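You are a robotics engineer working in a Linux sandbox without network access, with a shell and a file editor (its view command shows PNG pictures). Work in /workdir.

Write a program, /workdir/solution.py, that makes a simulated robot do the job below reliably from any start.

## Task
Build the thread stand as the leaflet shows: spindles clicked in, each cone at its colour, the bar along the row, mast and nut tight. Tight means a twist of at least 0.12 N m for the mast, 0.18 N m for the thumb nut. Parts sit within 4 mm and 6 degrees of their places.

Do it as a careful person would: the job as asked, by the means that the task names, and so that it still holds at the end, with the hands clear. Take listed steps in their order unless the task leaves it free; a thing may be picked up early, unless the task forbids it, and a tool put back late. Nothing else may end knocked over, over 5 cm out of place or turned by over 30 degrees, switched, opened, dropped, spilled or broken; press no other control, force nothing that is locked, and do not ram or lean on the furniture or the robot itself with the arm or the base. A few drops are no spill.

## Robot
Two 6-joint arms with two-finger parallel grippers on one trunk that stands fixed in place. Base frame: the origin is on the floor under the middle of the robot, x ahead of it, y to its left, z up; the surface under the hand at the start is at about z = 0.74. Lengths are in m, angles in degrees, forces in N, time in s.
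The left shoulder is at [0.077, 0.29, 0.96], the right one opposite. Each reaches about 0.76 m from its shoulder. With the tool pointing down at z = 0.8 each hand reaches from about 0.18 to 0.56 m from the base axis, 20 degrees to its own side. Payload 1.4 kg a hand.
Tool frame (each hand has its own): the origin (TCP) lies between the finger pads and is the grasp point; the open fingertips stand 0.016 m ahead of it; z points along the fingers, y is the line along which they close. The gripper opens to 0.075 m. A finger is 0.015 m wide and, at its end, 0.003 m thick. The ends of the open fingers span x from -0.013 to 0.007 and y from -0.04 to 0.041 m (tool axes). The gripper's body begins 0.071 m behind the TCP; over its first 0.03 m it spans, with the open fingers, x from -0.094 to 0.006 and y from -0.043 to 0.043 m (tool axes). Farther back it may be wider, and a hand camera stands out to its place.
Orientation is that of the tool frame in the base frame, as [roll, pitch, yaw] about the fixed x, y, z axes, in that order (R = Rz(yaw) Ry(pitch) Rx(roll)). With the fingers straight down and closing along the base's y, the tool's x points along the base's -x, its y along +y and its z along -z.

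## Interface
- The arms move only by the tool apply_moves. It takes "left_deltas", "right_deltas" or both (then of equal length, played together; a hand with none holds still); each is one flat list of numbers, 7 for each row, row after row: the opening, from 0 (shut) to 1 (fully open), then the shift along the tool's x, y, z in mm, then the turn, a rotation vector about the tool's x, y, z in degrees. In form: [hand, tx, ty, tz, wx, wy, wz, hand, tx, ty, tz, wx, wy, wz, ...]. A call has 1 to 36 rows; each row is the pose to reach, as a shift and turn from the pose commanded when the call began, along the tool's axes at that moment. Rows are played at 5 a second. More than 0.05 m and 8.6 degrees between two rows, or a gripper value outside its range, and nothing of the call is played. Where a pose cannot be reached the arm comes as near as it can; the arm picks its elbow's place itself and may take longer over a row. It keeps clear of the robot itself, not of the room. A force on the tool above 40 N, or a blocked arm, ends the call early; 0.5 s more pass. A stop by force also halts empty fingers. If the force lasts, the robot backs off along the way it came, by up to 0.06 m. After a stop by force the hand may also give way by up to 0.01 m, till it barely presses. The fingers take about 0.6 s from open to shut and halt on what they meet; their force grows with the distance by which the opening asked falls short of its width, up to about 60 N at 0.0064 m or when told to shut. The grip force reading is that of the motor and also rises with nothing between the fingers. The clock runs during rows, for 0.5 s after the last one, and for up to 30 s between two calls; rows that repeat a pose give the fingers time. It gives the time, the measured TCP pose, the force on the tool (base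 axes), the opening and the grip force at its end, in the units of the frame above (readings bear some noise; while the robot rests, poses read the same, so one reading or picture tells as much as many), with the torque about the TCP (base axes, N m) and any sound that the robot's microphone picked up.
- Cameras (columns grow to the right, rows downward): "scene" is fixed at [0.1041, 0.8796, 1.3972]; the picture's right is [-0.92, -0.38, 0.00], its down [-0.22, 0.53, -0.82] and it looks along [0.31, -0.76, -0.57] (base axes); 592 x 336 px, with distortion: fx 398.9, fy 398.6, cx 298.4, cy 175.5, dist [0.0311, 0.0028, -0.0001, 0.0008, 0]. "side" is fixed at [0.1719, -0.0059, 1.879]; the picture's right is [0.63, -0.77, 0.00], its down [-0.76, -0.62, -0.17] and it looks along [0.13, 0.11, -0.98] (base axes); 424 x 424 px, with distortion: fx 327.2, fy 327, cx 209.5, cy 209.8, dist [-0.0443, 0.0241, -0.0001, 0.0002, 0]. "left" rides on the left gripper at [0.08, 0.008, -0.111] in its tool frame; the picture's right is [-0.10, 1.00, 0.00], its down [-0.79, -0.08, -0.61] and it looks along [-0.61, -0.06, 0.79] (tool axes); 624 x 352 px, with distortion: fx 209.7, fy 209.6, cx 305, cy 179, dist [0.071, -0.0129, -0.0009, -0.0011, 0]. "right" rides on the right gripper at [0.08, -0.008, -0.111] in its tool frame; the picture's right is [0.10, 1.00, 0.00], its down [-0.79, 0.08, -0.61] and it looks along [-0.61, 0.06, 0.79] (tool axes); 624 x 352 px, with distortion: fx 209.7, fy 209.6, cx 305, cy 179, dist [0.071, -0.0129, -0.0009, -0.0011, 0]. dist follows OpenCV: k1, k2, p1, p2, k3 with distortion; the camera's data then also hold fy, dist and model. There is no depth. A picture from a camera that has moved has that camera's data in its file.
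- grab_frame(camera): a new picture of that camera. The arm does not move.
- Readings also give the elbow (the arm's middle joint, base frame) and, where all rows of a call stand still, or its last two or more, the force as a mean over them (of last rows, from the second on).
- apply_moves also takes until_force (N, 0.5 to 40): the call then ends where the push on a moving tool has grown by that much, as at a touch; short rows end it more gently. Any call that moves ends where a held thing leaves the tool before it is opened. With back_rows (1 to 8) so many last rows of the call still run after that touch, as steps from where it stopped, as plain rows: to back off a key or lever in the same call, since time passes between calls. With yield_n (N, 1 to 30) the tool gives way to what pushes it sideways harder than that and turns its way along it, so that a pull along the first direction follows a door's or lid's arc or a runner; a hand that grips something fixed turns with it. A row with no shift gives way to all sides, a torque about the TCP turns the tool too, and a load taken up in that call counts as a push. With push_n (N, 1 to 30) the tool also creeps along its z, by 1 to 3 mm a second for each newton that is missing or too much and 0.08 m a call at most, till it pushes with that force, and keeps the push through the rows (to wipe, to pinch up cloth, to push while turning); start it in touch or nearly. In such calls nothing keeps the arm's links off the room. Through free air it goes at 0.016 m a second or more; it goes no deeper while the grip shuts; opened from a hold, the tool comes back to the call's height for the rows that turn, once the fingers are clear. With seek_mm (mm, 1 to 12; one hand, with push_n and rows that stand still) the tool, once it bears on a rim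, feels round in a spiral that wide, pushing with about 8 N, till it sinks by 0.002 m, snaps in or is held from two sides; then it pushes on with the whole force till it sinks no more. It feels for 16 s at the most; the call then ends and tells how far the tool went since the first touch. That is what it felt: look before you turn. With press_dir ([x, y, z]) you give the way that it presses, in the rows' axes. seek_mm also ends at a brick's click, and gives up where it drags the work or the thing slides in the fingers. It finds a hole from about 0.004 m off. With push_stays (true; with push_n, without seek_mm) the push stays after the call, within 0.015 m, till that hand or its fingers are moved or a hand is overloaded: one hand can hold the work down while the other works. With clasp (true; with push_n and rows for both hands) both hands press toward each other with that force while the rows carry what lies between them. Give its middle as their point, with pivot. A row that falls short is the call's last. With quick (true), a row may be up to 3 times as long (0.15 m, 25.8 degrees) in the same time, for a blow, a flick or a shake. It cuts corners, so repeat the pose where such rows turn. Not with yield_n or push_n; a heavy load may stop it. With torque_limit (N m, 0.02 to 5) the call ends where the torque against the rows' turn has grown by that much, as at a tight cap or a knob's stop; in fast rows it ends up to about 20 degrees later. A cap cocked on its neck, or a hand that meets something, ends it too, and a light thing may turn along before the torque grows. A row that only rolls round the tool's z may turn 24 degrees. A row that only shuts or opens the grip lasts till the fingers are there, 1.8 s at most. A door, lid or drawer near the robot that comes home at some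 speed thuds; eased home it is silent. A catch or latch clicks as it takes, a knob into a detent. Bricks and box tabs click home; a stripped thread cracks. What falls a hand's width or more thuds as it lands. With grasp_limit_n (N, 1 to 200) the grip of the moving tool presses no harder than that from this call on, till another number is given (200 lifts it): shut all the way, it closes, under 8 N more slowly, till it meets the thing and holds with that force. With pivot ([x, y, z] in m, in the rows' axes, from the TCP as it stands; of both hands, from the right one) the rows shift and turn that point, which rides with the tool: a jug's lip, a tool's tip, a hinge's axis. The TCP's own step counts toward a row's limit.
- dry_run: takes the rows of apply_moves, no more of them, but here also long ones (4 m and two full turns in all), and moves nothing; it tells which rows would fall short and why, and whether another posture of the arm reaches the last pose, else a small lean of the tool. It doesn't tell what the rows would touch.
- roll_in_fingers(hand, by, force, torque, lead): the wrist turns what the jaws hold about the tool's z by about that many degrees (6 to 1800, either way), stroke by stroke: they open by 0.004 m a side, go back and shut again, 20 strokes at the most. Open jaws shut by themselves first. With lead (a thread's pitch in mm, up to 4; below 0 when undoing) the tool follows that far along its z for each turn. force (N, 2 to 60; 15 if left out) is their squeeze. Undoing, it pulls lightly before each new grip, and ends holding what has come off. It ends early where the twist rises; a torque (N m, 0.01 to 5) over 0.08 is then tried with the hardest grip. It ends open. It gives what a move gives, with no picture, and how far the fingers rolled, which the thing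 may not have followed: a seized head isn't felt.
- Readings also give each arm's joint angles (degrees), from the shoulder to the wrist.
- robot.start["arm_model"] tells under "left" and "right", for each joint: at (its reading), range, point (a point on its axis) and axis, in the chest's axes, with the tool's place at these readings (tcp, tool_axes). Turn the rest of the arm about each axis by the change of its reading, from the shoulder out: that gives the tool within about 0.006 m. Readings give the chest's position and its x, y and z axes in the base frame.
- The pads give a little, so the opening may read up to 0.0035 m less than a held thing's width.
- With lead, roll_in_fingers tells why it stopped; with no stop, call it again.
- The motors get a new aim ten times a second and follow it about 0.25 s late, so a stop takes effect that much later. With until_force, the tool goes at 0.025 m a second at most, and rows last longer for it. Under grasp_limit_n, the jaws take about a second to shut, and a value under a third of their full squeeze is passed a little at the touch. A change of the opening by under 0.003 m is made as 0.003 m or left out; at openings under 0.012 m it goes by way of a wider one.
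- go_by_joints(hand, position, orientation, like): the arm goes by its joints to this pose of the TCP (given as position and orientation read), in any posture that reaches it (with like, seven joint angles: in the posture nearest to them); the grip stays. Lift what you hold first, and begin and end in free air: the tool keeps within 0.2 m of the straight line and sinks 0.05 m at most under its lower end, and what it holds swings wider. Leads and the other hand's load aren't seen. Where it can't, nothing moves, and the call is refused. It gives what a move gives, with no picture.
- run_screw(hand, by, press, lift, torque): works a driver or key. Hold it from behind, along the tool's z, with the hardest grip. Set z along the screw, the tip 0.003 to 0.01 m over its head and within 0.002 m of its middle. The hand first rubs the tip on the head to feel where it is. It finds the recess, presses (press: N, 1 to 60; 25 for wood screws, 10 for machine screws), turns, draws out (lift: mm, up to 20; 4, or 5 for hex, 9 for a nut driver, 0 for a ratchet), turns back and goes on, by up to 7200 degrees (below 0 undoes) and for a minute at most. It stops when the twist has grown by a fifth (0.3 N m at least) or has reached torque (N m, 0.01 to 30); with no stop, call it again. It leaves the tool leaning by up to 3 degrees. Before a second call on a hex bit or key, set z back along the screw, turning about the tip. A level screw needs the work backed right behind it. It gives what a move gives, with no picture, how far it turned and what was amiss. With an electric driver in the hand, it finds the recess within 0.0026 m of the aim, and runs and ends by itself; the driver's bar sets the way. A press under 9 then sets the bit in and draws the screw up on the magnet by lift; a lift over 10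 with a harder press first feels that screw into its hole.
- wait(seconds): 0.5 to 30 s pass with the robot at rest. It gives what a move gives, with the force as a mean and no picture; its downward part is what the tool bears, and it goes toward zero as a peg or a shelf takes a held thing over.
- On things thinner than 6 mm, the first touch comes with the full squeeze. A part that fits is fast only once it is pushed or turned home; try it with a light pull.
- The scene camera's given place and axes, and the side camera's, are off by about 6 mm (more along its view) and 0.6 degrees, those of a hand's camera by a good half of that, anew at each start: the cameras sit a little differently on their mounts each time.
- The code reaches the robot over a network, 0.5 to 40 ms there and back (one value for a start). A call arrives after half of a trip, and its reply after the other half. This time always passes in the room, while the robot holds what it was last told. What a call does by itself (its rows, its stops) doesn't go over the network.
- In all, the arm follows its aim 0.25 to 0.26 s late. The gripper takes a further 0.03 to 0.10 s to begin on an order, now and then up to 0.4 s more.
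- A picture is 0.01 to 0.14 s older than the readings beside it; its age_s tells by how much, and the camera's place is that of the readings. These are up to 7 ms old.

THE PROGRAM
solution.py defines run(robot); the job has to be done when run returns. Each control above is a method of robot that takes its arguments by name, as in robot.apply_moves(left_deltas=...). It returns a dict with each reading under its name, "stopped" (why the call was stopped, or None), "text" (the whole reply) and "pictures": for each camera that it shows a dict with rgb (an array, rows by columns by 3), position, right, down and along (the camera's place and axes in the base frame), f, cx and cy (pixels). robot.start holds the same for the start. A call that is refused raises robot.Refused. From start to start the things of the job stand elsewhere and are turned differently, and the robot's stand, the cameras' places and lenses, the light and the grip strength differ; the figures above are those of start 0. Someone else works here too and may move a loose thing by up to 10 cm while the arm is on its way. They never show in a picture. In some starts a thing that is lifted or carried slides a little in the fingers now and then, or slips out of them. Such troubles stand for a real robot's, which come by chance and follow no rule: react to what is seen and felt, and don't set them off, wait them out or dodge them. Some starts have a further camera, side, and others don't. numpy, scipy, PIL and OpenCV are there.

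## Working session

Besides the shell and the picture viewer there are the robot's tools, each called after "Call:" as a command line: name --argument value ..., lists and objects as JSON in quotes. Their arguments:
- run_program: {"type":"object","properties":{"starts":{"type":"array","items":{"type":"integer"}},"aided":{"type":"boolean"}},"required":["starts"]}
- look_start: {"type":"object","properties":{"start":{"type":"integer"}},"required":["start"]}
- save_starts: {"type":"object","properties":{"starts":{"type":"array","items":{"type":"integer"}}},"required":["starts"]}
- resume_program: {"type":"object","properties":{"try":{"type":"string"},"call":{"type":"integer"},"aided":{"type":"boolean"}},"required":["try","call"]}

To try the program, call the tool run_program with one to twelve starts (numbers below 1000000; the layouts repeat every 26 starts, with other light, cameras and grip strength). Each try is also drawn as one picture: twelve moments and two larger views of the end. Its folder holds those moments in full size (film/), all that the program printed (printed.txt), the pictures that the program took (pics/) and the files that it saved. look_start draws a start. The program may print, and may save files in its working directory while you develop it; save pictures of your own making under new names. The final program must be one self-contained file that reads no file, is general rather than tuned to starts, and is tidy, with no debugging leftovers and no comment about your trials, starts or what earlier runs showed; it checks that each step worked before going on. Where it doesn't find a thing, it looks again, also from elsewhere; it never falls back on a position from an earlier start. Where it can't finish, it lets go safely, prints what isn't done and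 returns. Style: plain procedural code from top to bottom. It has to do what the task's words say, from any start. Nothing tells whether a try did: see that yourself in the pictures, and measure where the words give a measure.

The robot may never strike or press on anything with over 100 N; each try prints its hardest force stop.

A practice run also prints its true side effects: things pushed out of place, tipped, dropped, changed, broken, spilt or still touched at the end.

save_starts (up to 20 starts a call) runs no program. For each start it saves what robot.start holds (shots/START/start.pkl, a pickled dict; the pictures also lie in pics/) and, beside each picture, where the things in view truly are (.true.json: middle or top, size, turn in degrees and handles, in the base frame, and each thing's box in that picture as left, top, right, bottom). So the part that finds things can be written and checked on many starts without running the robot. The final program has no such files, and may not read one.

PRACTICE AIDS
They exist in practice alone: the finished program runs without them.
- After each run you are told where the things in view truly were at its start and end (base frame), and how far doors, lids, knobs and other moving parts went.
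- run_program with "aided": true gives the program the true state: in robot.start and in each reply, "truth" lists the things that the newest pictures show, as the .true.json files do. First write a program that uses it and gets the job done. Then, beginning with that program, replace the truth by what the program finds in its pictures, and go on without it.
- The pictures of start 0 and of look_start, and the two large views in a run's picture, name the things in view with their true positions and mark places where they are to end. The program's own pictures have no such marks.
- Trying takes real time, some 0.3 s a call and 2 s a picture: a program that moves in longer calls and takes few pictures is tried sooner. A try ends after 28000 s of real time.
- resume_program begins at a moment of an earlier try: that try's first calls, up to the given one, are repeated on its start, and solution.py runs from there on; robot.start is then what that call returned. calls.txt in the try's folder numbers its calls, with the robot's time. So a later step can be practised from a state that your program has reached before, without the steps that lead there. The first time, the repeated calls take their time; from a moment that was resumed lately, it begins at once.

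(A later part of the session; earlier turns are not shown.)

```bash
cd /workdir && cat src/a_*.py src/b_*.py src/c_*.py
```

```text
"""Builds the thread stand: mast, spindles, dishes, adapters, cones, guide bar and thumb nut.

The hand cameras survey the table and calibrate both arms on the base plate. Each part is then
found by its outline, gripped, measured in the fingers, steered to its seat by sight and checked.
Lengths are in m and angles in rad, except in the tables of shapes, which are in mm.
"""
from types import SimpleNamespace

import cv2
import numpy as np
from scipy.optimize import linear_sum_assignment
from scipy.sparse.csgraph import dijkstra
from scipy.spatial import ConvexHull, cKDTree
from scipy.spatial.transform import Rotation

MM = 0.001
DEG = np.pi / 180
TABLE = 0.74
WIDEST = 0.075
UP = np.array([0.0, 0.0, 1.0])

world = SimpleNamespace()


class Setback(Exception):
    """A step did not go as planned, and things may not be where they were."""


class Miss(Setback):
    """A part did not go onto its seat; it is still in the fingers."""


# ---------------------------------------------------------------- kinematics

JOINTS = [0, 1, 3, 4, 5, 6]
FLEX = np.array([0, 0.11, 0.11, 0.55, 0.8, 0]) * DEG
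LINK_MASS = [1.2, 1.0, 0.4, 0.4, 0.7]


def unit(v):
    return v / (np.linalg.norm(v, axis=-1, keepdims=True) + 1e-12)


def apply(R, v):
    return np.einsum('...ij,...j->...i', R, v)


def turn(vector):
    return Rotation.from_rotvec(vector).as_matrix()


def turn_between(R, target):
    return Rotation.from_matrix(target @ np.swapaxes(R, -1, -2)).as_rotvec()


def facing(yaw, pitch):
    """Tool axes with the jaws level, heading along yaw, the fingers raised from straight down by pitch."""
    yaw, pitch = np.broadcast_arrays(yaw, pitch)
    cy, sy, cp, sp = np.cos(yaw), np.sin(yaw), np.cos(pitch), np.sin(pitch)
    return np.stack([np.stack([-cy * cp, -sy * cp, -sp], -1), np.stack([-sy, cy, 0 * cy], -1),
                     np.stack([cy * sp, sy * sp, -cp], -1)], -1)


def chain(arm, q):
    """Tool place and axes, and each joint's axis and point, for one or many sets of joint angles."""
    q = np.asarray(q)
    R = np.broadcast_to(np.eye(3), q.shape[:-1] + (3, 3))
    t = np.zeros(q.shape[:-1] + (3,))
    sine, versine = np.sin(q - arm.at)[..., None, None], 1 - np.cos(q - arm.at)[..., None, None]
    axes, points = [], []
    for j in range(6):
        axes.append(R @ arm.axis[j])
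        points.append(R @ arm.point[j] + t)
        R = R @ (np.eye(3) + sine[..., j, :, :] * arm.skew[j] + versine[..., j, :, :] * arm.skew2[j])
        t = points[j] - R @ arm.point[j]
    return R @ arm.tcp + t, R @ arm.tool, np.stack(axes, -2), np.stack(points, -2)


def jacobian(place, axes, points):
    return np.swapaxes(np.concatenate([np.cross(axes, place[..., None, :] - points), axes], -1), -1, -2)


def sag(arm, q):
    """How far the joints bend beyond their readings under the arm's own weight."""
    p, R, axes, points = chain(arm, q)
    middles = [(points[..., 1, :] + points[..., 2, :]) / 2, (points[..., 2, :] + points[..., 3, :]) / 2,
               points[..., 4, :], points[..., 5, :], p + R @ [-0.04, 0, -0.1]]
    torque = np.zeros(np.shape(q))
    for k, (middle, mass) in enumerate(zip(middles, LINK_MASS)):
        lever = np.cross(middle[..., None, :] - points, -9.81 * mass * UP)
        torque[..., :k + 2] += (axes * lever).sum(-1)[..., :k + 2]
    return FLEX * torque


def tool_pose(arm, q=None):
    """Where the tool truly is at these joint readings, by the calibrated model."""
    q = arm.q if q is None else q
    p, R, _, _ = chain(arm, q + arm.zero + sag(arm, q))
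    return p + arm.shift, R


def solve(arm, place, R, seed=None):
    """Joint readings that truly put the tool at one or many poses, and which of them are within reach."""
    shape = np.broadcast_shapes(np.shape(place)[:-1], np.shape(R)[:-2])
    place = np.broadcast_to(place - arm.shift, shape + (3,)).reshape(-1, 3)
    R = np.broadcast_to(R, shape + (3, 3)).reshape(-1, 3, 3)
    if seed is None:
        wrist = place - 0.15 * R[:, :, 2] - arm.point[0]
        seed = np.tile(np.array([0, 30, 85, 45, 90, 0]) * DEG, (len(place), 1))
        seed[:, 0] = np.arctan2(wrist[:, 1], wrist[:, 0]) * np.sign(arm.axis[0, 2])
    else:
        seed = np.broadcast_to(seed + arm.zero, shape + (6,)).reshape(-1, 6)
    q = seed.copy()
    weight = np.array([1, 1, 1, 0.2, 0.2, 0.2])
    miss = np.ones(len(q))
    busy = np.arange(len(q))
    for _ in range(22):
        p, axes_now, axes, points = chain(arm, q[busy])
        error = np.concatenate([place[busy] - p, turn_between(axes_now, R[busy])], -1) * weight
        miss[busy] = np.linalg.norm(error, axis=1)
        going = miss[busy] > 2e-5
        if not going.any():
            break
        J = (jacobian(p, axes, points) * weight[:, None])[going]
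        Jt = np.swapaxes(J, 1, 2)
        step = np.linalg.solve(Jt @ J + 5e-5 * np.eye(6), Jt @ error[going][..., None])[..., 0]
        busy = busy[going]
        q[busy] += step * np.minimum(1, 0.5 / np.abs(step).max(1, keepdims=True))
        q[busy] = np.clip(q[busy], arm.low - 0.1, arm.high + 0.1)
    q = q - arm.zero
    q = q - sag(arm, q - sag(arm, q))
    ok = (miss < 2e-4) & (q > arm.low).all(1) & (q < arm.high).all(1)
    return q.reshape(shape + (6,)), ok.reshape(shape)


def make_arm(name):
    start = world.robot.start
    model = start['arm_model'][name]
    chest = np.array(start['chest position'])
    axis = unit(np.array(model['axis'], float)[JOINTS])
    skew = np.array([np.cross(np.eye(3), a) for a in axis])
    limits = np.array(model['range'])[JOINTS] * DEG
    left, _, right = np.linalg.svd(np.array(model['tool_axes']).T)
    arm = SimpleNamespace(
        name=name, at=np.array(model['at'])[JOINTS] * DEG, axis=axis, skew=skew, skew2=skew @ skew,
        point=np.array(model['point'])[JOINTS] + chest, tcp=np.array(model['tcp']) + chest, tool=left @ right,
        low=limits[:, 0] + 5 * DEG, high=limits[:, 1] - 5 * DEG, zero=np.zeros(6), shift=np.zeros(3),
        lag=np.zeros((2, 6)), opening=WIDEST, load=None, stance=None)
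    arm.high[2] = min(arm.high[2], 170 * DEG)
    take_readings(arm, start)
    arm.aim = arm.q.copy()
    return arm


def take_readings(arm, reply):
    """Keeps the arm's readings; the joint angles are sharpened with the finer reading of the pose."""
    read = np.array(reply[arm.name + '_joint angles'])[JOINTS] * DEG
    R_read = Rotation.from_euler('xyz', reply[arm.name + '_orientation'], degrees=True).as_matrix()
    p, R, axes, points = chain(arm, read)
    J = jacobian(p, axes, points)
    weight = np.array([10, 10, 10, 1, 1, 1.0])
    error = np.r_[reply[arm.name + '_position'] - p, turn_between(R, R_read)]
    arm.q = read + np.linalg.lstsq(np.vstack([J * weight[:, None], np.eye(6)]),
                                   np.r_[error * weight, np.zeros(6)], rcond=None)[0]
    arm.wrench = np.r_[reply[arm.name + '_wrist_force'], reply[arm.name + '_moment']]
    arm.width = reply[arm.name + '_width']
    if arm.stance is None or np.abs(arm.q - arm.stance.q).max() > 0.03 * DEG or arm.width != arm.stance.width:
        arm.stance = SimpleNamespace(arm=arm, q=arm.q, width=arm.width, play=np.zeros(6))


# ---------------------------------------------------------------- motion

FRICTION = np.array([0.55, 0.45, 1.12, 1.45, 1.05, 0.95]) * DEG
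FRICTION_PER_SAG = np.array([0, 1.23, 0, 0, 0, 0])
BIAS = np.array([0, -0.2, -0.17, 0, 0, 0]) * DEG
STIFFNESS = np.array([80, 80, 80, 18, 18, 18.0])


def note(reply):
    for arm in world.arms:
        take_readings(arm, reply)
    world.heard += [sound for sound in ('snap', 'click') if sound in reply['text'].partition('heard')[2]]
    world.clock = reply['clock']  # DEV
    dev_reply(reply)  # DEV


def resync(arm):
    """Makes the commanded pose the measured one."""
    p, R, _, _ = chain(arm, arm.q)
    aim = arm.q.copy()
    try:
        note(world.robot.go_by_joints(
            hand=arm.name, position=p.tolist(), like=np.insert(aim / DEG, 2, 0).tolist(),
            orientation=Rotation.from_matrix(R).as_euler('xyz', degrees=True).tolist()))
        arm.aim = aim
    except world.robot.Refused as refusal:
        print(f'the {arm.name} arm keeps its aim: {refusal}')


def play(arm, commands, **limits):
    """Sends joint commands as rows of tool moves, with the fingers at arm.opening."""
    commands = np.vstack([arm.aim, commands])
    p, R, _, _ = chain(arm, commands)
    counts = np.maximum(np.linalg.norm(np.diff(p, axis=0), axis=1) / 0.046,
                        np.linalg.norm(turn_between(R[:-1], R[1:]), axis=1) / (8.2 * DEG)).astype(int) + 1
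    commands = np.vstack([np.linspace(a, b, n + 1)[1:] for a, b, n in zip(commands, commands[1:], counts)])
    for part in np.array_split(commands, (len(commands) + 35) // 36):
        p0, R0, _, _ = chain(arm, arm.aim)
        p, R, _, _ = chain(arm, part)
        rows = np.c_[np.full(len(part), np.clip(arm.opening / WIDEST, 0, 1)), (p - p0) @ R0 / MM,
                     Rotation.from_matrix(R0.T @ R).as_rotvec(degrees=True)]
        reply = world.robot.apply_moves(**{arm.name + '_deltas': rows.ravel().tolist()}, **limits)
        note(reply)
        arm.aim = part[-1]
        if reply['stopped'] or 'out of reach' in reply['text']:
            arm.aim = arm.q.copy() if reply['stopped'] else arm.aim
            resync(arm)
            raise Setback(reply['stopped'] or f'the {arm.name} arm fell short')


def leads(arm, q):
    """How far the command has to be from each joint to move it down, and to move it up."""
    friction = FRICTION + FRICTION_PER_SAG * np.abs(sag(arm, q))
    return BIAS - friction + arm.lag[0], BIAS + friction + arm.lag[1]


def at_ease(arm, q):
    """The command under which the arm rests at q without pressing on anything."""
    return q + np.mean(leads(arm, q), axis=0)


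def yield_under(arm, q, force):
    """How far the joints' springs have to be wound for the tool to exert this force."""
    p, _, axes, points = chain(arm, q)
    return force @ jacobian(p, axes, points)[..., :3, :] / STIFFNESS


def glide(arm, path, force=np.zeros(3), free=True, hold=2):
    """Follows a joint path with the command leading by each joint's friction, which free moves keep learning."""
    path = np.atleast_2d(path)
    steps = np.diff(np.vstack([arm.q, path]), axis=0)
    moving = np.abs(steps).sum(0) > 0.05 * DEG
    down, up = leads(arm, path)
    wound = yield_under(arm, path, force)
    commands = path + wound + np.where(moving, np.where(steps > 0, up, down), (down + up) / 2)
    play(arm, [commands[0] - steps[0], *commands] + [commands[-1]] * hold + [at_ease(arm, path[-1]) + wound[-1]])
    if free:
        joints = np.flatnonzero(moving)
        arm.lag[(steps[-1, joints] > 0).astype(int), joints] += 0.3 * (path[-1] - arm.q)[joints]
        arm.lag = np.clip(arm.lag, -0.8 * DEG, 0.8 * DEG)


def follow(arm, place, R, **how):
    """Takes the tool through a row of nearby poses."""
    path, ok = solve(arm, place, R, arm.q)
    if not ok.all():
        raise Setback(f'the way is beyond the reach of the {arm.name} arm')
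    glide(arm, path, **how)


def slide(arm, place, R, step=6 * MM, **how):
    """Moves the tool along a straight line."""
    p0, R0 = tool_pose(arm)
    swing = turn_between(R0, R)
    count = int(max(np.linalg.norm(place - p0), 0.1 * np.linalg.norm(swing)) / step) + 1
    share = np.linspace(0, 1, count + 1)[1:, None]
    follow(arm, p0 + (place - p0) * share, turn(swing * share) @ R0, **how)


def settle_at(arm, place, R, tolerance=1.2 * MM, step=6 * MM):
    """Slides to a pose in free air, and again while the readings are off."""
    for _ in range(4):
        slide(arm, place, R, step)
        if np.linalg.norm(tool_pose(arm)[0] - place) < tolerance:
            break


def nudge(arm, change):
    """Moves single joints by a little while friction holds the others."""
    goal = arm.q + change
    extra = np.zeros(6)
    for _ in range(4):
        before = arm.q
        rest = np.where((change != 0) & (np.abs(goal - before) > 0.1 * DEG), goal - before, 0)
        if not rest.any():
            break
        down, up = leads(arm, before)
        resting = at_ease(arm, before + rest)
        play(arm, [resting + np.sign(rest) * ((up - down) / 2 + extra)] * 4 + [resting])
        extra += np.where(np.abs(arm.q - before) < 0.4 * np.abs(rest), 0.2 * DEG, 0)


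def set_fingers(arm, opening, force=200):
    arm.opening = opening
    play(arm, [at_ease(arm, arm.q)] * (4 if force == 200 else 8), grasp_limit_n=force)


def move_through(arm, postures):
    """Goes from posture to posture, easing in and out of each."""
    path = []
    for a, b in zip([arm.q] + postures, postures):
        p, R, _, _ = chain(arm, np.linspace(a, b, 9))
        count = int(max(np.linalg.norm(np.diff(p, axis=0), axis=1).sum() / 0.028,
                        np.linalg.norm(turn_between(R[:-1], R[1:]), axis=1).sum() / (5 * DEG),
                        np.abs(b - a).max() / (5 * DEG))) + 2
        share = np.linspace(0, 1, count + 1)[1:, None]
        path.append(a + (b - a) * (share - 0.08 * np.sin(2 * np.pi * share)))
    glide(arm, np.vstack(path))
```

```bash
cd /workdir && cat src/d_*.py
```

```text
# ---------------------------------------------------------------- the things and the room they take

SEATS = np.array([[-140, 5.2, 0], [-56, 5.2, 0], [56, 5.2, 0], [140, 5.2, 0]]) * MM
MIDDLE = np.array([0, 5.2, 0]) * MM
COLOURS = ['yellow', 'orange', 'teal', 'purple']


def solid(corners):
    corners = np.array(corners, float) * MM
    planes = np.unique(ConvexHull(corners).equations.round(7), axis=0)
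    return SimpleNamespace(planes=planes, low=corners.min(0), high=corners.max(0))


def drum(r0, r1, z0, z1, x=0, y=0):
    return solid([(x + r * np.cos(a), y + r * np.sin(a), z)
                  for r, z in ((r0, z0), (r1, z1)) for a in np.arange(12) * 30 * DEG])


def block(x0, x1, y0, y1, z0, z1):
    return solid([(x, y, z) for x in (x0, x1) for y in (y0, y1) for z in (z0, z1)])


def finger(side, levels):
    return solid([(x, side * y, z) for z, back, thickness in levels for x in (6, back) for y in (0, thickness)])


def beads(a, b, radius, count):
    return np.c_[np.linspace(a, b, count), np.full(count, radius)] * MM


SOLIDS = {
    'base': [block(-180, 180, -50, 50, 0, 13)] + [drum(12, 12, 13, 28.5, x, 5.2) for x in (-140, -56, 0, 56, 140)],
    'rack': [block(-115, 115, -30, 30, 0, 22)],
    'rest': [block(-101, 101, -20, 20, 0, 12)],
    'spindle': [drum(3.5, 3.5, 0, 99), drum(6.3, 6.3, 13, 15)],
    'mast': [drum(3.5, 3.5, 0, 11), drum(9.8, 9.8, 11, 18), drum(6, 6, 18, 185), drum(10.5, 10.5, 185, 211),
             drum(3, 3, 211, 230)],
    'dish': [drum(33, 33, 0, 4), drum(10, 10, 4, 15)],
    'adapter': [drum(18, 15, 0, 42)],
    'cone': [drum(30.5, 25, 8, 103), drum(18, 14.3, 0, 113)],
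    'bar': [block(-158, 158, -9, 9, 0, 8)],
    'nut': [drum(6, 6, 0, 4), drum(12.2, 12.2, 4, 14)],
    'leaflet': [solid([(x, y, z) for x in (-220, 220) for y, z in ((0, 0), (110, 280), (300, 280), (300, 0))])],
    'zone': [block(0, 600, -900, 900, 0, 250), block(-250, 0, -900, 900, 0, 125)],
    'trunk': [block(-100, 150, -430, 430, 54, 114), block(-100, 150, -170, 170, 0, 54), block(-90, 30, -40, 40, 0, 1200),
              drum(42, 48, 114, 320, 62, 300), drum(42, 48, 114, 320, 62, -300)],
    'palm': [block(-96, 7, -43, 43, -86, -56), drum(29, 29, -240, -86, -44), block(-44, 106, -16, 16, -140, -112)],
    **{name: [finger(side, [(16, -6, 3), (-20, -41, 15)]), finger(side, [(-20, -41, 15), (-58, -96, 29)])]
       for name, side in (('finger+', 1), ('finger-', -1))}}
LOAD_BEADS = {
    'spindle': beads((0, 0, 6), (0, 0, 95), 7, 9),
    'mast': beads((0, 0, 9), (0, 0, 222), 10, 15),
    'dish': np.vstack([beads((x, -y, 4), (x, y, 4), 9, 4) for x, y in ((-22, 13), (-8, 24), (8, 24), (22, 13))]),
    'adapter': beads((0, 0, 12), (0, 0, 30), 20, 2),
    'cone': beads((0, 0, 22), (0, 0, 88), 33, 4),
    'bar': beads((-152, 0, 4), (152, 0, 4), 11, 21),
    'nut': beads((0, 0, 7), (0, 0, 7), 13, 1)}
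FINGER_BEADS = np.vstack([beads((6 - r, r, z), (back + r, r, z), r, count) for z, back, r, count in (
    (14, -7, 2, 3), (9, -12, 2.5, 3), (2, -18, 3.5, 3), (-6, -26, 5, 3), (-15, -36, 6.5, 3), (-25, -48, 9, 3),
    (-36, -63, 12, 3), (-50, -88, 14.5, 4))])
HAND_BEADS = np.vstack([beads((-81, y, -71), (-8, y, -71), 16, 5) for y in (-28, 0, 28)] + [
    beads((-83, -25, -96), (-83, 25, -96), 16, 3), beads((-44, 0, -105), (-44, 0, -200), 33, 5),
    beads((0, 0, -124), (70, 0, -124), 13, 5), beads((90, 0, -124), (90, 0, -124), 22, 1)])
# What the controller keeps off the robot's body: the fully open hand with a margin.
GUARD_BEADS = np.vstack([beads(a, b, 15, count) * [1, side, 1, 1] for side in (1, -1) for a, b, count in (
    ((5, 40, 14), (5, 45, -11), 3), ((5, 45, -11), (5, 62, -57), 4), ((-8, 40, 14), (-92, 62, -57), 9),
    ((5, 62, -57), (-92, 62, -57), 6), ((5, 62, -70), (-92, 62, -70), 6))] + [beads((0, 0, -124), (87, 0, -124), 31, 5)])


def make_thing(kind, place, R=np.eye(3), parent=None, colour=None):
    """A thing has its pose in its parent's axes: those of the room, of another thing or of an arm's tool."""
    return SimpleNamespace(kind=kind, colour=colour, parent=parent, place=np.array(place, float), R=R,
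                           pivot=np.zeros(3), slack=np.zeros(6), bias=np.zeros(1), entered=False, home=False, dips=0)


def lever(point, axes):
    """The twists of shifts along these axes and of turns about them through a point."""
    return np.block([[axes, np.cross(point, axes.T).T], [np.zeros((3, 3)), axes]])


def frame(thing, stances=None):
    """A thing's place and axes in the room, and for each adjustable vector the twists by which it moves the thing."""
    if thing is None:
        return np.zeros(3), np.eye(3), []
    if hasattr(thing, 'stance'):
        stance = stances[thing.name] if stances else thing.stance
        p, R, axes, points = chain(thing, stance.q + stance.play + thing.zero + sag(thing, stance.q))
        joints = np.vstack([np.cross(points + thing.shift, axes).T, axes.T])
        return p + thing.shift, R, [(stance.play, joints), (thing.zero, joints), (thing.shift, np.eye(6, 3))]
    p, R, levers = frame(thing.parent, stances)
    pivot = p + R @ (thing.place + thing.R @ thing.pivot)
    R = R @ thing.R
    turned = R @ turn(thing.slack[3:])
    return pivot + R @ thing.slack[:3] - turned @ thing.pivot, turned, levers + [(thing.slack, lever(pivot, R))]


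def place_of(thing):
    return frame(thing)[0]


def yaw_of(R):
    return np.arctan2(R[1, 0] - R[0, 1], R[0, 0] + R[1, 1])


def put(thing, place, R, parent=None):
    """Sets a thing's pose, given in the room's axes, and what carries it from now on."""
    p0, R0, _ = frame(parent)
    thing.parent, thing.place, thing.R = parent, R0.T @ (place - p0), R0.T @ R
    thing.slack[:] = 0


def things_of(kind):
    return [thing for thing in world.things if thing.kind == kind]


def other_arm(arm):
    return world.arms[arm is world.arms[0]]


def arm_beads(arm, q, width, load=None):
    """Spheres that cover the hand, its load and the arm, the upper arm last: centres (n, m, 3) and radii (m)."""
    p, R, _, points = chain(arm, q + arm.zero + sag(arm, q))
    p, points = p + arm.shift, points + arm.shift
    jaw = FINGER_BEADS + [0, width / 2, 0, 0]
    local = [jaw, jaw * [1, -1, 1, 1], HAND_BEADS]
    if load is not None:
        (p_load, R_load, _), (p_tool, R_tool, _) = frame(load), frame(arm)
        own = LOAD_BEADS[load.kind]
        local.append(np.c_[(own[:, :3] @ R_load.T + p_load - p_tool) @ R_tool, own[:, 3]])
    local = np.vstack(local)
    centres, radii = [p[:, None] + local[:, :3] @ np.swapaxes(R, 1, 2)], [local[:, 3]]
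    wrist = p + R @ [-0.044, 0, -0.166]
    for a, b, radius, count in ((wrist, wrist + 1.6 * (points[:, 4] - wrist), 0.036, 3),
                                (points[:, 4], points[:, 3], 0.042, 3), (points[:, 3], points[:, 2], 0.045, 7),
                                (points[:, 2], points[:, 1], 0.045, 6)):
        centres.append(np.linspace(a, b, count, axis=1))
        radii.append(np.full(count, radius))
    return np.concatenate(centres, 1), np.concatenate(radii)


def gaps_to(thing, centres, radii):
    """How far each sphere is from a thing, up to 0.05 m."""
    p, R, _ = frame(thing)
    gaps = np.full(centres.shape[:-1], 0.05)
    radii = np.broadcast_to(radii, gaps.shape)
    solids = SOLIDS[thing.kind]
    low, high = np.min([s.low for s in solids], 0), np.max([s.high for s in solids], 0)
    middle, half = p + R @ (low + high) / 2, np.abs(R) @ (high - low) / 2 + 0.04
    near = np.abs(centres[..., 2] - middle[2]) < half[2] + radii
    near[near] = (np.abs(centres[near] - middle) < half + radii[near][:, None]).all(1)
    local = (centres[near] - p) @ R
    gaps[near] = np.min([(local @ s.planes[:, :3].T + s.planes[:, 3]).max(1) for s in solids], 0) - radii[near]
    return gaps


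def clearance(arm, q, width, load=None, ignore=(), mind_other=True):
    """The smallest gap between the arm and anything else, for each of these postures."""
    centres, radii = arm_beads(arm, q, width, load)
    upper = centres[:, -6:]
    gaps = np.full(centres.shape[:2], 0.05)
    if mind_other:
        other = other_arm(arm)
        theirs, their_radii = arm_beads(other, other.q[None], other.width, other.load)
        distance, index = cKDTree(theirs[0]).query(centres, distance_upper_bound=0.17)
        gaps = np.minimum(gaps, distance - np.append(their_radii, 0)[index] - radii - 0.025)
    gaps, centres, radii = np.minimum(gaps[:, :-6], gaps[:, -6:].min(1, keepdims=True)), centres[:, :-6], radii[:-6]
    gaps = np.minimum(gaps, centres[..., 2] - radii - TABLE + 10 * MM * (radii < 4 * MM))
    gaps = np.minimum(gaps, gaps_to(world.trunk, centres, radii + 4 * MM))
    for thing in world.things:
        if thing is not arm.load and not any(thing is skipped for skipped in ignore):
            gaps = np.minimum(gaps, gaps_to(thing, centres, radii))
    camera = centres[:, 2 * len(FINGER_BEADS) + len(HAND_BEADS) - 1, None]
    p, R, _, _ = chain(arm, q)
    guarded = gaps_to(world.trunk, p[:, None] + GUARD_BEADS[:, :3] @ np.swapaxes(R, 1, 2), GUARD_BEADS[:, 3])
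    return np.min([gaps.min(1), guarded.min(1), np.linalg.norm(upper - camera, axis=2).min(1) - 0.08], 0)


def bearing(arm, place):
    """The heading from the arm's foot to a place."""
    return np.arctan2(place[..., 1] - arm.point[0, 1], place[..., 0] - arm.point[0, 0])


def wrist_is_safe(q):
    return np.abs(q[..., 4] - 90 * DEG) < 70 * DEG


def find_route(arm, goal, width, margin):
    """The shortest chain of postures to the goal that keeps a margin, checked lazily on a random roadmap."""
    ends = np.array([arm.q, goal])
    p, R = tool_pose(arm, ends)
    draw = world.random.uniform
    count = 160
    heading = draw(bearing(arm, p).min() - 0.4, bearing(arm, p).max() + 0.4, count)
    spots = arm.point[0] + np.c_[np.cos(heading), np.sin(heading), np.zeros(count)] * draw(0.22, 0.58, (count, 1))
    spots[:, 2] = draw(0.9, 1.17, count)
    axes = facing(heading + draw(-0.9, 0.9, count), draw(0.1, 1.0, count))
    side = np.arange(count // 2) % 2
    spots[:len(side)] = p[side] + draw([-0.06, -0.06, 0], [0.06, 0.06, 0.16], (len(side), 3))
    axes[:len(side)] = turn(draw(-0.25, 0.25, (len(side), 3))) @ R[side]
    nodes, ok = solve(arm, spots, axes)
    nodes = nodes[ok & wrist_is_safe(nodes)]
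    nodes = np.vstack([ends, nodes[clearance(arm, nodes, width, arm.load) > margin]])
    lengths = np.linalg.norm((nodes[:, None] - nodes) * [0.5, 0.5, 0.35, 0.22, 0.22, 0.15], axis=2)
    costs = lengths + 0.08
    end_gaps = clearance(arm, ends, width, arm.load)
    proven = set()
    for _ in range(250):
        total, before = dijkstra(costs, indices=0, return_predecessors=True)
        if not np.isfinite(total[1]):
            break
        route = [1]
        while route[0] != 0:
            route.insert(0, before[route[0]])
        for a, b in zip(route, route[1:]):
            if (a, b) not in proven:
                path = np.linspace(nodes[a], nodes[b], int(lengths[a, b] / 0.008) + 3)
                away = np.linalg.norm(tool_pose(arm, path)[0][:, None] - p, axis=2)
                needed = np.minimum(margin, (end_gaps - 2 * MM + 0.15 * away).min(1))
                if (clearance(arm, path, width, arm.load) < needed).any():
                    costs[a, b] = costs[b, a] = 0
                    break
                proven.add((a, b))
        else:
            return list(nodes[route[1:]])
    return None


def travel(arm, goal, opening=None):
    """Goes to a posture round everything that is known."""
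    arm.opening = arm.opening if opening is None else opening
    for margin in (0.028, 0.02, 0.013, 0.008):
        route = find_route(arm, goal, max(arm.width, arm.opening), margin)
        if route:
            return move_through(arm, route)
    raise Setback(f'the {arm.name} arm finds no free way')


def park(arm):
    """Takes the arm up and out to its own side."""
    side = np.sign(arm.point[0, 1])
    goal, _ = solve(arm, np.array([0.2, 0.58 * side, 1.09]), facing(60 * DEG * side, 25 * DEG))
    if np.abs(goal - arm.q).max() > 5 * DEG:
        travel(arm, goal)
        resync(arm)
```

```bash
cd /workdir && cat src/e_*.py src/f_*.py
```

```text
# ---------------------------------------------------------------- pictures, and fitting outlines to them

PLAY = np.array([0.15, 0.05, 0.05, 0.08, 0.2, 0.2]) * DEG
FINGER_EDGE = np.array([(-37.4, 1.3, -20), (-7.1, -0.1, 14.2), (4.6, 0.3, 16.2), (5.7, 2.6, 15.7), (5.8, 7.5, -11.8),
                        (5.9, 17, -35)]) * MM

# How red, green and blue step up from outside an edge to inside it; all zero where either way is possible.
STEPS = {'any': (0, 0, 0), 'dark': (-0.35, -0.35, -0.3), 'bright': (0.3, 0.3, 0.4), 'plate': (1, 0, -0.3),
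         'wood': (1, 0, -0.8), 'brass': (0.6, 0.4, -1), 'yellow': (0.5, 0.5, -1), 'orange': (1, -0.5, -0.5),
         'teal': (-1, 0.5, 0.5), 'purple': (0.5, -1.2, 0.7)}
LABEL_STEPS = [(0.2, 0.2, -1), (0.5, -0.2, -0.8), (-1, 0, 0), (0, -1, 0)]

# Flat rectangles: step, middle x and y, half length, half width, height.
RECTANGLES = {
    'base': [(STEPS['plate'], 0, 0, 179.2, 49.6, 13)] + [
        (step, x, -39.3, 17.85, 6.85, 13) for step, x in zip(LABEL_STEPS, (-140, -56, 56, 140))],
    'rack': [(STEPS['wood'], 0, 0, 115, 30, 22)],
    'bar': [(STEPS['bright'], 0, 0, 158, 9, 8)]}
# Round bodies: step, radius and height below, radius and height above, which ends show, middle x and y.
ROUNDS = {
    'base': [('dark', 3.85, 28.5, 3.85, 28.5, 'both', x, 5.2) for x in (-140, -56, 0, 56, 140)],
    'bar': [('dark', 3.5, 8, 3.5, 8, 'both', 0, 0)] + [('dark', 2, 8.5, 2, 8.5, 'both', x, 0) for x in (-140, -56, 56, 140)],
    'spindle': [('any', 3.5, 18, 3.5, 96.5, 'top', 0, 0), ('any', 6.3, 15, 6.3, 15, 'both', 0, 0),
                ('any', 3.6, 0.3, 3.6, 10, 'foot', 0, 0)],
    'mast': [('dark', 10.5, 185, 10.5, 211, 'both', 0, 0), ('any', 6, 24, 6, 180, '', 0, 0),
             ('any', 3, 215, 3, 229.5, 'top', 0, 0), ('any', 9.8, 11, 9.8, 17.8, 'both', 0, 0),
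             ('any', 3.5, 0.3, 3.5, 9.5, 'foot', 0, 0)],
    'dish': [('dark', 33, 0, 33, 4, 'both', 0, 0)],
    'adapter': [('any', 17.5, 0, 14.5, 42, 'both', 0, 0), ('dark', 4, 42, 4, 42, 'both', 0, 0)],
    'cone': [('colour', 30.5, 8, 25, 103, 'both', 0, 0), ('dark', 12.3, 113, 12.3, 113, 'both', 0, 0)],
    'nut': [('brass', 12.2, 4, 12.2, 14, 'both', 0, 0)]}


def mount_camera(arm):
    picture = world.robot.start['pictures'][arm.name]
    p, R, _, _ = chain(arm, arm.q)
    left, _, right = np.linalg.svd(np.array([picture['right'], picture['down'], picture['along']]).T)
    arm.camera = make_thing('camera', R.T @ (picture['position'] - p), R.T @ left @ right, arm)
    arm.focal = np.array([picture['f'], picture.get('fy', picture['f'])])
    arm.centre = np.array([picture['cx'], picture['cy']])
    arm.dist = np.array(picture.get('dist', np.zeros(5)))
    arm.gain = np.ones(3) / 150


def stances_now():
    return {arm.name: arm.stance for arm in world.arms}


def look(arm):
    reply = world.robot.grab_frame(camera=arm.name)
    view = SimpleNamespace(arm=arm, rgb=reply['pictures'][arm.name]['rgb'], stances=stances_now())
    dev_look(view, reply)  # DEV
    return view


def image_of(view):
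    """The picture with the light and the colour cast evened out."""
    return (view.rgb * view.arm.gain).astype(np.float32)


def project(arm, points):
    """Pixels of points given in the camera's axes."""
    x, y = np.moveaxis(points[..., :2] / np.maximum(points[..., 2:], 0.2 * np.linalg.norm(points, axis=-1, keepdims=True)), -1, 0)
    k1, k2, p1, p2, _ = arm.dist
    r2 = np.minimum(x * x + y * y, 3.5)
    k = 1 + k1 * r2 + k2 * r2 * r2
    return np.stack([x * k + 2 * p1 * x * y + p2 * (r2 + 2 * x * x),
                     y * k + p1 * (r2 + 2 * y * y) + 2 * p2 * x * y], -1) * arm.focal + arm.centre


def sample(image, pixels):
    return cv2.remap(image, pixels.astype(np.float32), None, cv2.INTER_LINEAR, borderMode=cv2.BORDER_REPLICATE)


def edge_piece(points, inside, step, eye):
    """Resamples a polyline every few pixels: rows of point, direction, a point inside the shape, colour step, weight."""
    along = np.r_[0, np.cumsum(np.linalg.norm(np.diff(unit(points - eye), axis=0), axis=1))]
    count = int(np.clip(along[-1] / 0.016, 2, 36))
    at = (np.arange(count) + 0.5)[:, None] / count * along[-1] + [-1e-4, 1e-4]
    before, after = np.stack([np.interp(at.T, along, column) for column in points.T], -1)
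    return np.hstack([(before + after) / 2, unit(after - before), np.tile([*inside, *step, 1 / (1 + 0.1 * count)], (count, 1))])


def outline(thing, eye):
    """The edges that a thing shows to an eye, both in the thing's own axes."""
    pieces = []
    if thing.kind.startswith('finger'):
        edge = FINGER_EDGE * [1, 1 if thing.kind == 'finger+' else -1, 1]
        pieces += [edge_piece(edge[i:i + 2], edge[[0, 2, 5]].mean(0), STEPS['dark'], eye) for i in range(5)]
    for step, *size in RECTANGLES.get(thing.kind, []):
        x, y, length, width, z = np.array(size) * MM
        corners = [x, y, z] + np.array([[-1, -1, 0], [1, -1, 0], [1, 1, 0], [-1, 1, 0], [-1, -1, 0]]) * [length, width, 0]
        pieces += [edge_piece(np.linspace(a, b, 12), (x, y, z), step, eye) for a, b in zip(corners, corners[1:])]
    for step, r0, z0, r1, z1, ends, x, y in ROUNDS.get(thing.kind, []):
        step = STEPS[thing.colour if step == 'colour' else step]
        r0, z0, r1, z1, x, y = np.array([r0, z0, r1, z1, x, y]) * MM
        heading = np.arctan2(eye[1] - y, eye[0] - x)
        radius_at_eye = r0 + (r1 - r0) * (eye[2] - z0) / max(z1 - z0, MM)
        half = np.arccos(np.clip(radius_at_eye / np.hypot(eye[0] - x, eye[1] - y), -0.95, 0.95))
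        near, far = heading + np.linspace(-half, half, 17), heading + np.linspace(half, 2 * np.pi - half, 17)
        foot, top = (np.c_[x + r * np.cos(a), y + r * np.sin(a), np.full(17, z)] for r, z, a in (
            (r0, z0, near if eye[2] > z0 else far), (r1, z1, far if eye[2] > z1 else near)))
        lines = [foot] * (ends in ('foot', 'both')) + [top] * (ends in ('top', 'both'))
        if z1 - z0 > 5 * MM:
            lines += [np.linspace([x + r0 * np.cos(a), y + r0 * np.sin(a), z0],
                                  [x + r1 * np.cos(a), y + r1 * np.sin(a), z1], 12) for a in near[[0, -1]]]
        pieces += [edge_piece(line, (x, y, (z0 + z1) / 2), step, eye) for line in lines]
    return np.vstack(pieces)


def fingers_of(arm, width):
    return [make_thing(kind, [0, side * width / 2, 0], parent=arm) for kind, side in (('finger+', 1), ('finger-', -1))]


def screens(arm, stances):
    """All that may stand in the way of this arm's camera, with its pose at these stances."""
    things = [thing for thing in world.things if thing.kind not in ('zone', 'leaflet')]
    things.append(make_thing('palm', np.zeros(3), parent=other_arm(arm)))
    for each in world.arms:
        things += fingers_of(each, stances[each.name].width)
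    return [(thing, *frame(thing, stances)[:2]) for thing in things]


def hidden(points, eye, blockers, owner=None):
    """Which points cannot be seen from the eye; the thing that they belong to counts a little smaller."""
    covered = np.zeros(len(points), bool)
    stop = 1 - 6 * MM / np.linalg.norm(points - eye, axis=1)
    for thing, p, R in blockers:
        origin, rays = (eye - p) @ R, (points - eye) @ R
        margin = -0.8 * MM if thing is owner else 1.2 * MM
        for shape in SOLIDS[thing.kind]:
            rate = rays @ shape.planes[:, :3].T + 1e-12
            crossing = (margin - shape.planes[:, 3] - shape.planes[:, :3] @ origin) / rate
            covered |= np.where(rate < 0, crossing, 0).max(1) < np.minimum(np.where(rate > 0, crossing, 1).min(1), stop)
    return covered


def visible_edges(view, thing, blockers):
    """A thing's edges in a picture: pixel, outward normal, colour step, and how twists shift them along the normal."""
    eye, axes, camera_levers = frame(view.arm.camera, view.stances)
    p, R, levers = frame(thing, view.stances)
    edges = outline(thing, (eye - p) @ R)
    points = edges[:, :3] @ R.T + p
    seen = (points - eye) @ axes
    pixels = project(view.arm, seen)
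    ok = (pixels > 3).all(1) & (pixels < np.array(view.rgb.shape[1::-1]) - 4).all(1) & (seen[:, 2] > 0.03)
    if not thing.kind.startswith('finger'):
        ok[ok] = ~hidden(points[ok], eye, blockers, thing)
    edges, points, seen, pixels = edges[ok], points[ok], seen[ok], pixels[ok]
    slopes = (project(view.arm, seen[:, None] + 1e-5 * axes) - pixels[:, None]) / 1e-5
    normals = unit(np.einsum('nk,nkp->np', edges[:, 3:6] @ R.T, slopes))[:, ::-1] * [1, -1]
    pull = np.einsum('nkp,np->nk', slopes, normals)
    outward = np.sign((pull * ((edges[:, :3] - edges[:, 6:9]) @ R.T)).sum(1))[:, None]
    pull = pull * outward
    return SimpleNamespace(view=view, thing=thing, pixels=pixels, normals=normals * outward, steps=edges[:, 9:12],
                           weights=edges[:, 12], rows=np.c_[pull, np.cross(points, pull)],
                           levers=levers + [(vector, -twists) for vector, twists in camera_levers])


def contrast(change, steps):
    signed = np.einsum('nsc,nc->ns', change, steps)
    return np.where(steps.any(1)[:, None], signed, 0.6 * np.linalg.norm(change, axis=2))


def nearest_edges(image, edges, reach):
    """How far along its normal each edge truly lies, and how sure that is."""
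    places = np.arange(-reach - 1.5, reach + 1.51, 0.5)
    line = edges.pixels[:, None] + edges.normals[:, None] * places[:, None]
    across = edges.normals[:, None, ::-1] * [0.8, -0.8]
    colours = (sample(image, line - across) + sample(image, line) + sample(image, line + across)) / 3
    strength = contrast((colours[:, :-4] + colours[:, 1:-3] - colours[:, 3:-1] - colours[:, 4:]) / 2, edges.steps)
    middle = strength[:, 1:-1]
    peak = (middle >= strength[:, :-2]) & (middle > strength[:, 2:])
    best = np.argmax(peak * np.sqrt(np.clip(middle, 0, 0.4)) * (1 - 0.5 * (places[3:-3] / reach) ** 2), axis=1)
    row = np.arange(len(best))
    a, b, c = (strength[row, best + k] for k in range(3))
    offset = places[3:-3][best] + 0.25 * (c - a) / np.maximum(2 * b - a - c, 1e-6)
    sureness = peak[row, best] * np.clip((b - 0.02) / 0.06, 0, 1)
    return np.where(sureness > 0, offset, 0), sureness


def best_shift(image, group, reach):
    """The shift in the picture that lays these edges on the most contrast."""
    pixels, normals, steps = (np.vstack([getattr(edges, name) for edges in group]) for name in ('pixels', 'normals', 'steps'))
    stride, gap = (1, 1.2) if reach < 20 else (2, 2)
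    shifts = np.mgrid[-reach:reach + 1:stride, -reach:reach + 1:stride].reshape(2, -1).T
    moved = pixels[:, None] + shifts
    change = sample(image, moved - gap * normals[:, None]) - sample(image, moved + gap * normals[:, None])
    score = np.sqrt(np.clip(contrast(change, steps) - 0.02, 0, 0.25)).sum(0)
    return shifts[np.argmax(score * (1 - 0.12 * (shifts ** 2).sum(1) / reach ** 2))]


def root_of(thing):
    return root_of(thing.parent) if hasattr(thing.parent, 'kind') else thing


def fit(sightings, free, reaches=(12, 4, 2.5, 1.5, 1.5)):
    """Adjusts the free vectors, each given with its doubt, till the things' outlines lie on the pictures' edges.

    sightings are pairs of a view and the things to look for in it. A reach over 6 pixels shifts whole outlines.
    Returns the edges, each with how well the picture bears it out.
    """
    dev_snapshot('fit', sightings, free, reaches)  # DEV
    free = list({id(vector): (vector, doubt) for vector, doubt in free}.values())
    ends = np.cumsum([0] + [len(vector) for vector, _ in free])
    columns = {id(vector): slice(a, b) for (vector, _), a, b in zip(free, ends, ends[1:])}
    firmness = 1 / np.concatenate([np.broadcast_to(doubt, len(vector)) for vector, doubt in free]) ** 2
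    images = [image_of(view) for view, _ in sightings]
    for reach in reaches:
        found = []
        for (view, things), image in zip(sightings, images):
            blockers = screens(view.arm, view.stances)
            seen = [edges for edges in (visible_edges(view, thing, blockers) for thing in things) if len(edges.pixels)]
            shifts = {}
            for edges in seen:
                root = root_of(edges.thing)
                if reach <= 6:
                    edges.offset, edges.sureness = nearest_edges(image, edges, reach)
                    continue
                if id(root) not in shifts:
                    shifts[id(root)] = best_shift(image, [e for e in seen if root_of(e.thing) is root], reach)
                edges.offset, edges.sureness = edges.normals @ shifts[id(root)], np.full(len(edges.pixels), 0.03)
            found += seen
        if not found:
            return []
        for edges in found:
            edges.offset = edges.offset - edges.thing.bias[0]
            edges.slopes = np.zeros((len(edges.rows), ends[-1]))
            for vector, effect in [(v, edges.rows @ twists) for v, twists in edges.levers] + [(edges.thing.bias, 1.0)]:
                if id(vector) in columns:
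                    edges.slopes[:, columns[id(vector)]] += effect
        slopes = np.vstack([edges.slopes for edges in found])
        offsets = np.concatenate([edges.offset for edges in found])
        sureness = np.concatenate([edges.sureness * edges.weights for edges in found])
        now = np.concatenate([vector for vector, _ in free])
        change = np.zeros(len(now))
        for spread in np.array([2, 1, 0.5, 0.3, 0.3]) * reach:
            weighted = slopes.T * (sureness / 0.7 ** 2 / (1 + ((offsets - slopes @ change) / spread) ** 2))
            change = np.linalg.solve(weighted @ slopes + np.diag(firmness), weighted @ offsets - firmness * now)
        for vector, _ in free:
            vector += change[columns[id(vector)]]
    for edges in found:
        edges.borne = edges.sureness * (np.abs(edges.offset - edges.slopes @ change) < 0.8)
    return found


def support(found, thing, view=None):
    """The share of a thing's visible outline that the pictures bear out."""
    borne = [edges.borne for edges in found if edges.thing is thing and (view is None or edges.view is view)]
    return sum(b.sum() for b in borne) / (sum(len(b) for b in borne) + 6)


def in_sight(found, thing, views):
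    return any(len(edges.pixels) > 30 for edges in found if edges.thing is thing and any(edges.view is view for view in views))


# ---------------------------------------------------------------- finding things on the table

CELL = 3 * MM
GRID = np.stack(np.meshgrid(np.arange(0.12, 0.82, CELL), np.arange(-0.66, 0.72, CELL), indexing='ij'), -1)
TABLE_COLOUR = np.array([0.78, 0.89, 1.0])
# Each paint's redness and yellowness, their spread, and its least and greatest brightness.
PAINTS = {'table': (-0.038, -0.06, 0.04, 0.5, 1.7), 'grey': (0.002, 0.014, 0.04, 0.56, 3), 'dark': (0, 0, 0.06, 0, 0.62),
          'wood': (0.095, 0.16, 0.07, 0.3, 3), 'brass': (0.085, 0.25, 0.1, 0.3, 3), 'yellow': (0.085, 0.33, 0.11, 0.4, 3),
          'orange': (0.28, 0.29, 0.13, 0.4, 3), 'teal': (-0.27, -0.11, 0.14, 0.2, 3), 'purple': (0.125, -0.14, 0.09, 0.2, 3)}


def disc(inner, outer):
    return lambda x, y: (np.hypot(x, y) >= inner) & (np.hypot(x, y) <= outer)


def oblong(length, width, hollow=None, at=(0, 0)):
    def covers(x, y):
        beyond = np.maximum(np.abs(x - at[0]) - length, np.abs(y - at[1]) - width)
        return (beyond <= 0) & (beyond >= -(hollow or np.inf))
    return covers


# What shows where a thing stands: paint, height, region (mm), and how much it counts, below 0 for its absence.
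STENCILS = {
    'base': [('grey', 12, oblong(172, 44), 1), ('grey', 12, oblong(200, 70, 14), -1)] + [
        (colour, 12, oblong(22, 10, at=(x, -39)), 1) for colour, x in zip(COLOURS, (-140, -56, 56, 140))],
    'rack': [('wood', 22, oblong(113, 28), 1), ('wood', 4, oblong(113, 28), 1), ('wood', 22, oblong(127, 42, 10), -1),
             ('free', 0, oblong(135, 50, 14), 1)],
    'bar': [('grey', 22, oblong(156, 7), 2), ('grey', 22, oblong(170, 22, 10), -2), ('free', 0, oblong(170, 40, 12), 1)],
    'leaflet': [('grey', 4, oblong(210, 25, at=(0, 25)), 1), ('free', 0, oblong(210, 15, at=(0, 15)), -1),
                ('free', 0, oblong(210, 12, at=(0, -12)), 1)],
    'dish': [('dark', 4, disc(0, 31), 1), ('dark', 4, disc(36, 44), -1), ('free', 0, disc(38, 48), 1)],
    'adapter': [('grey', 42, disc(4, 13), 1), ('grey', 22, disc(0, 14), 1), ('grey', 4, disc(0, 16), 1),
                ('free', 0, disc(0, 14), -1), ('free', 0, disc(26, 36), 3)],
    'cone': [('colour', 22, disc(0, 27), 1), ('colour', 90, disc(14, 24), 1), ('free', 0, disc(38, 50), 0.5)],
    'nut': [('brass', 12, disc(3, 11), 1), ('brass', 4, disc(0, 10), 1), ('free', 0, disc(18, 28), 2)]}
OBLONG = ('base', 'rack', 'bar', 'leaflet')


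def table_pixels(view, height):
    """Where the cells of the grid at a height lie in a picture, and how much that picture counts for each."""
    eye, axes, _ = frame(view.arm.camera, view.stances)
    seen = (np.dstack([GRID, np.full(GRID.shape[:2], TABLE + height * MM)]) - eye) @ axes
    pixels = project(view.arm, seen).astype(np.float32)
    half = view.stances[view.arm.name].width / 2
    hand = np.array([(x, side * (y + half), z) for side in (1, -1) for x, y, z in (
        (0.009, 0.007, 0.02), (0.009, 0.036, -0.058), (-0.09, 0.036, -0.058))])
    mask = np.ones(view.rgb.shape[:2], np.float32)
    corners = project(view.arm, (hand - view.arm.camera.place) @ view.arm.camera.R)
    cv2.fillConvexPoly(mask, cv2.convexHull(np.vstack([corners, corners + [0, 300]]).astype(np.int32)), 0)
    return pixels, cv2.remap(mask, pixels, None, cv2.INTER_NEAREST) * (seen[..., 2] > 0.05) / (seen ** 2).sum(2)


def balance(arm, views):
    """Sets a camera's gains so that the table gets its standard colour."""
    middle = (np.abs(GRID - [0.42, 0]) < [0.2, 0.45]).all(2)
    colours = []
    for view in views:
        pixels, weight = table_pixels(view, 0)
        colours.append(sample(view.rgb, pixels)[middle & (weight > 0)].astype(float))
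    colours = np.vstack(colours)
    hues = colours / (colours.sum(1, keepdims=True) + 1)
    arm.gain = TABLE_COLOUR / np.median(colours[np.abs(hues - np.median(hues, 0)).max(1) < 0.015], 0)


def likeness(image, paint):
    redness, yellowness, spread, darkest, brightest = PAINTS[paint]
    r, g, b = np.moveaxis(cv2.GaussianBlur(image, (0, 0), 0.6), 2, 0)
    total, bright = r + g + b + 0.15, np.maximum(np.maximum(r, g), b)
    off = (((r - g) / total - redness) ** 2 + (((r + g) / 2 - b) / total - yellowness) ** 2) / spread ** 2
    return (np.exp(-off * off) * np.clip(np.minimum(bright - darkest, brightest - bright) / 0.12 + 0.5, 0, 1)).astype(np.float32)


def chart(views):
    """Maps of the table, by paint and height, of how far the pictures agree that the paint is there."""
    wanted = {(paint, height) for stencil in STENCILS.values() for name, height, _, _ in stencil
              for paint in (COLOURS if name == 'colour' else [name]) if name != 'free'}
    heights = {height for _, height in wanted} | {0}
    sums = dict.fromkeys(wanted, 0)
    weights = dict.fromkeys(heights, 1.0)
    free = np.zeros(GRID.shape[:2])
    for view in views:
        image = image_of(view)
        paints = {paint: likeness(image, paint) for paint in PAINTS}
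        for height in heights:
            pixels, weight = table_pixels(view, height)
            weights[height] = weights[height] + weight
            for paint, _ in (key for key in wanted if key[1] == height):
                sums[paint, height] = sums[paint, height] + weight * sample(paints[paint], pixels)
            if height == 0:
                free = np.maximum(free, (weight > 0) * sample(paints['table'], pixels))
    return {('free', 0): free, **{key: total / weights[key[1]] for key, total in sums.items()}}


def match(maps, kind, colour=None):
    """For each cell, how well a thing of this kind fits there, and at which yaw."""
    reach, yaws = (74, np.arange(-135, -44, 3.0) * DEG) if kind in OBLONG else (17, np.zeros(1))
    x, y = np.mgrid[-reach:reach + 1, -reach:reach + 1] * CELL / MM
    scores = np.ones((len(yaws), *GRID.shape[:2]), np.float32)
    for score, yaw in zip(scores, yaws):
        for paint, height, region, weight in STENCILS[kind]:
            kernel = region(x * np.cos(yaw) + y * np.sin(yaw), y * np.cos(yaw) - x * np.sin(yaw)).astype(np.float32)
            share = cv2.filter2D(maps[colour if paint == 'colour' else paint, height].astype(np.float32), -1,
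                                 kernel / kernel.sum(), borderType=cv2.BORDER_CONSTANT)
            score *= np.clip(share if weight > 0 else 1 - share, 0.03, 1) ** abs(weight)
    return scores.max(0) ** (1 / len(STENCILS[kind])), yaws[scores.argmax(0)]


def spot(maps, kind, colour=None, count=1, known=()):
    """The best fitting things of a kind that do not stand where known ones do, each with its score."""
    scores, yaws = match(maps, kind, colour)
    cells = np.dstack([GRID, np.full(GRID.shape[:2], TABLE + 8 * MM)])
    found = []
    for thing in known:
        scores[gaps_to(thing, cells, np.array(0.0)) < 12 * MM] = 0
    for _ in range(count):
        best = np.unravel_index(scores.argmax(), scores.shape)
        thing = make_thing(kind, [*GRID[best], TABLE + (14 * MM if kind == 'bar' else 0)], turn(yaws[best] * UP), colour=colour)
        thing.score = scores[best]
        scores[np.linalg.norm(GRID - GRID[best], axis=2) < 0.04] = 0
        found.append(thing)
    return found
```

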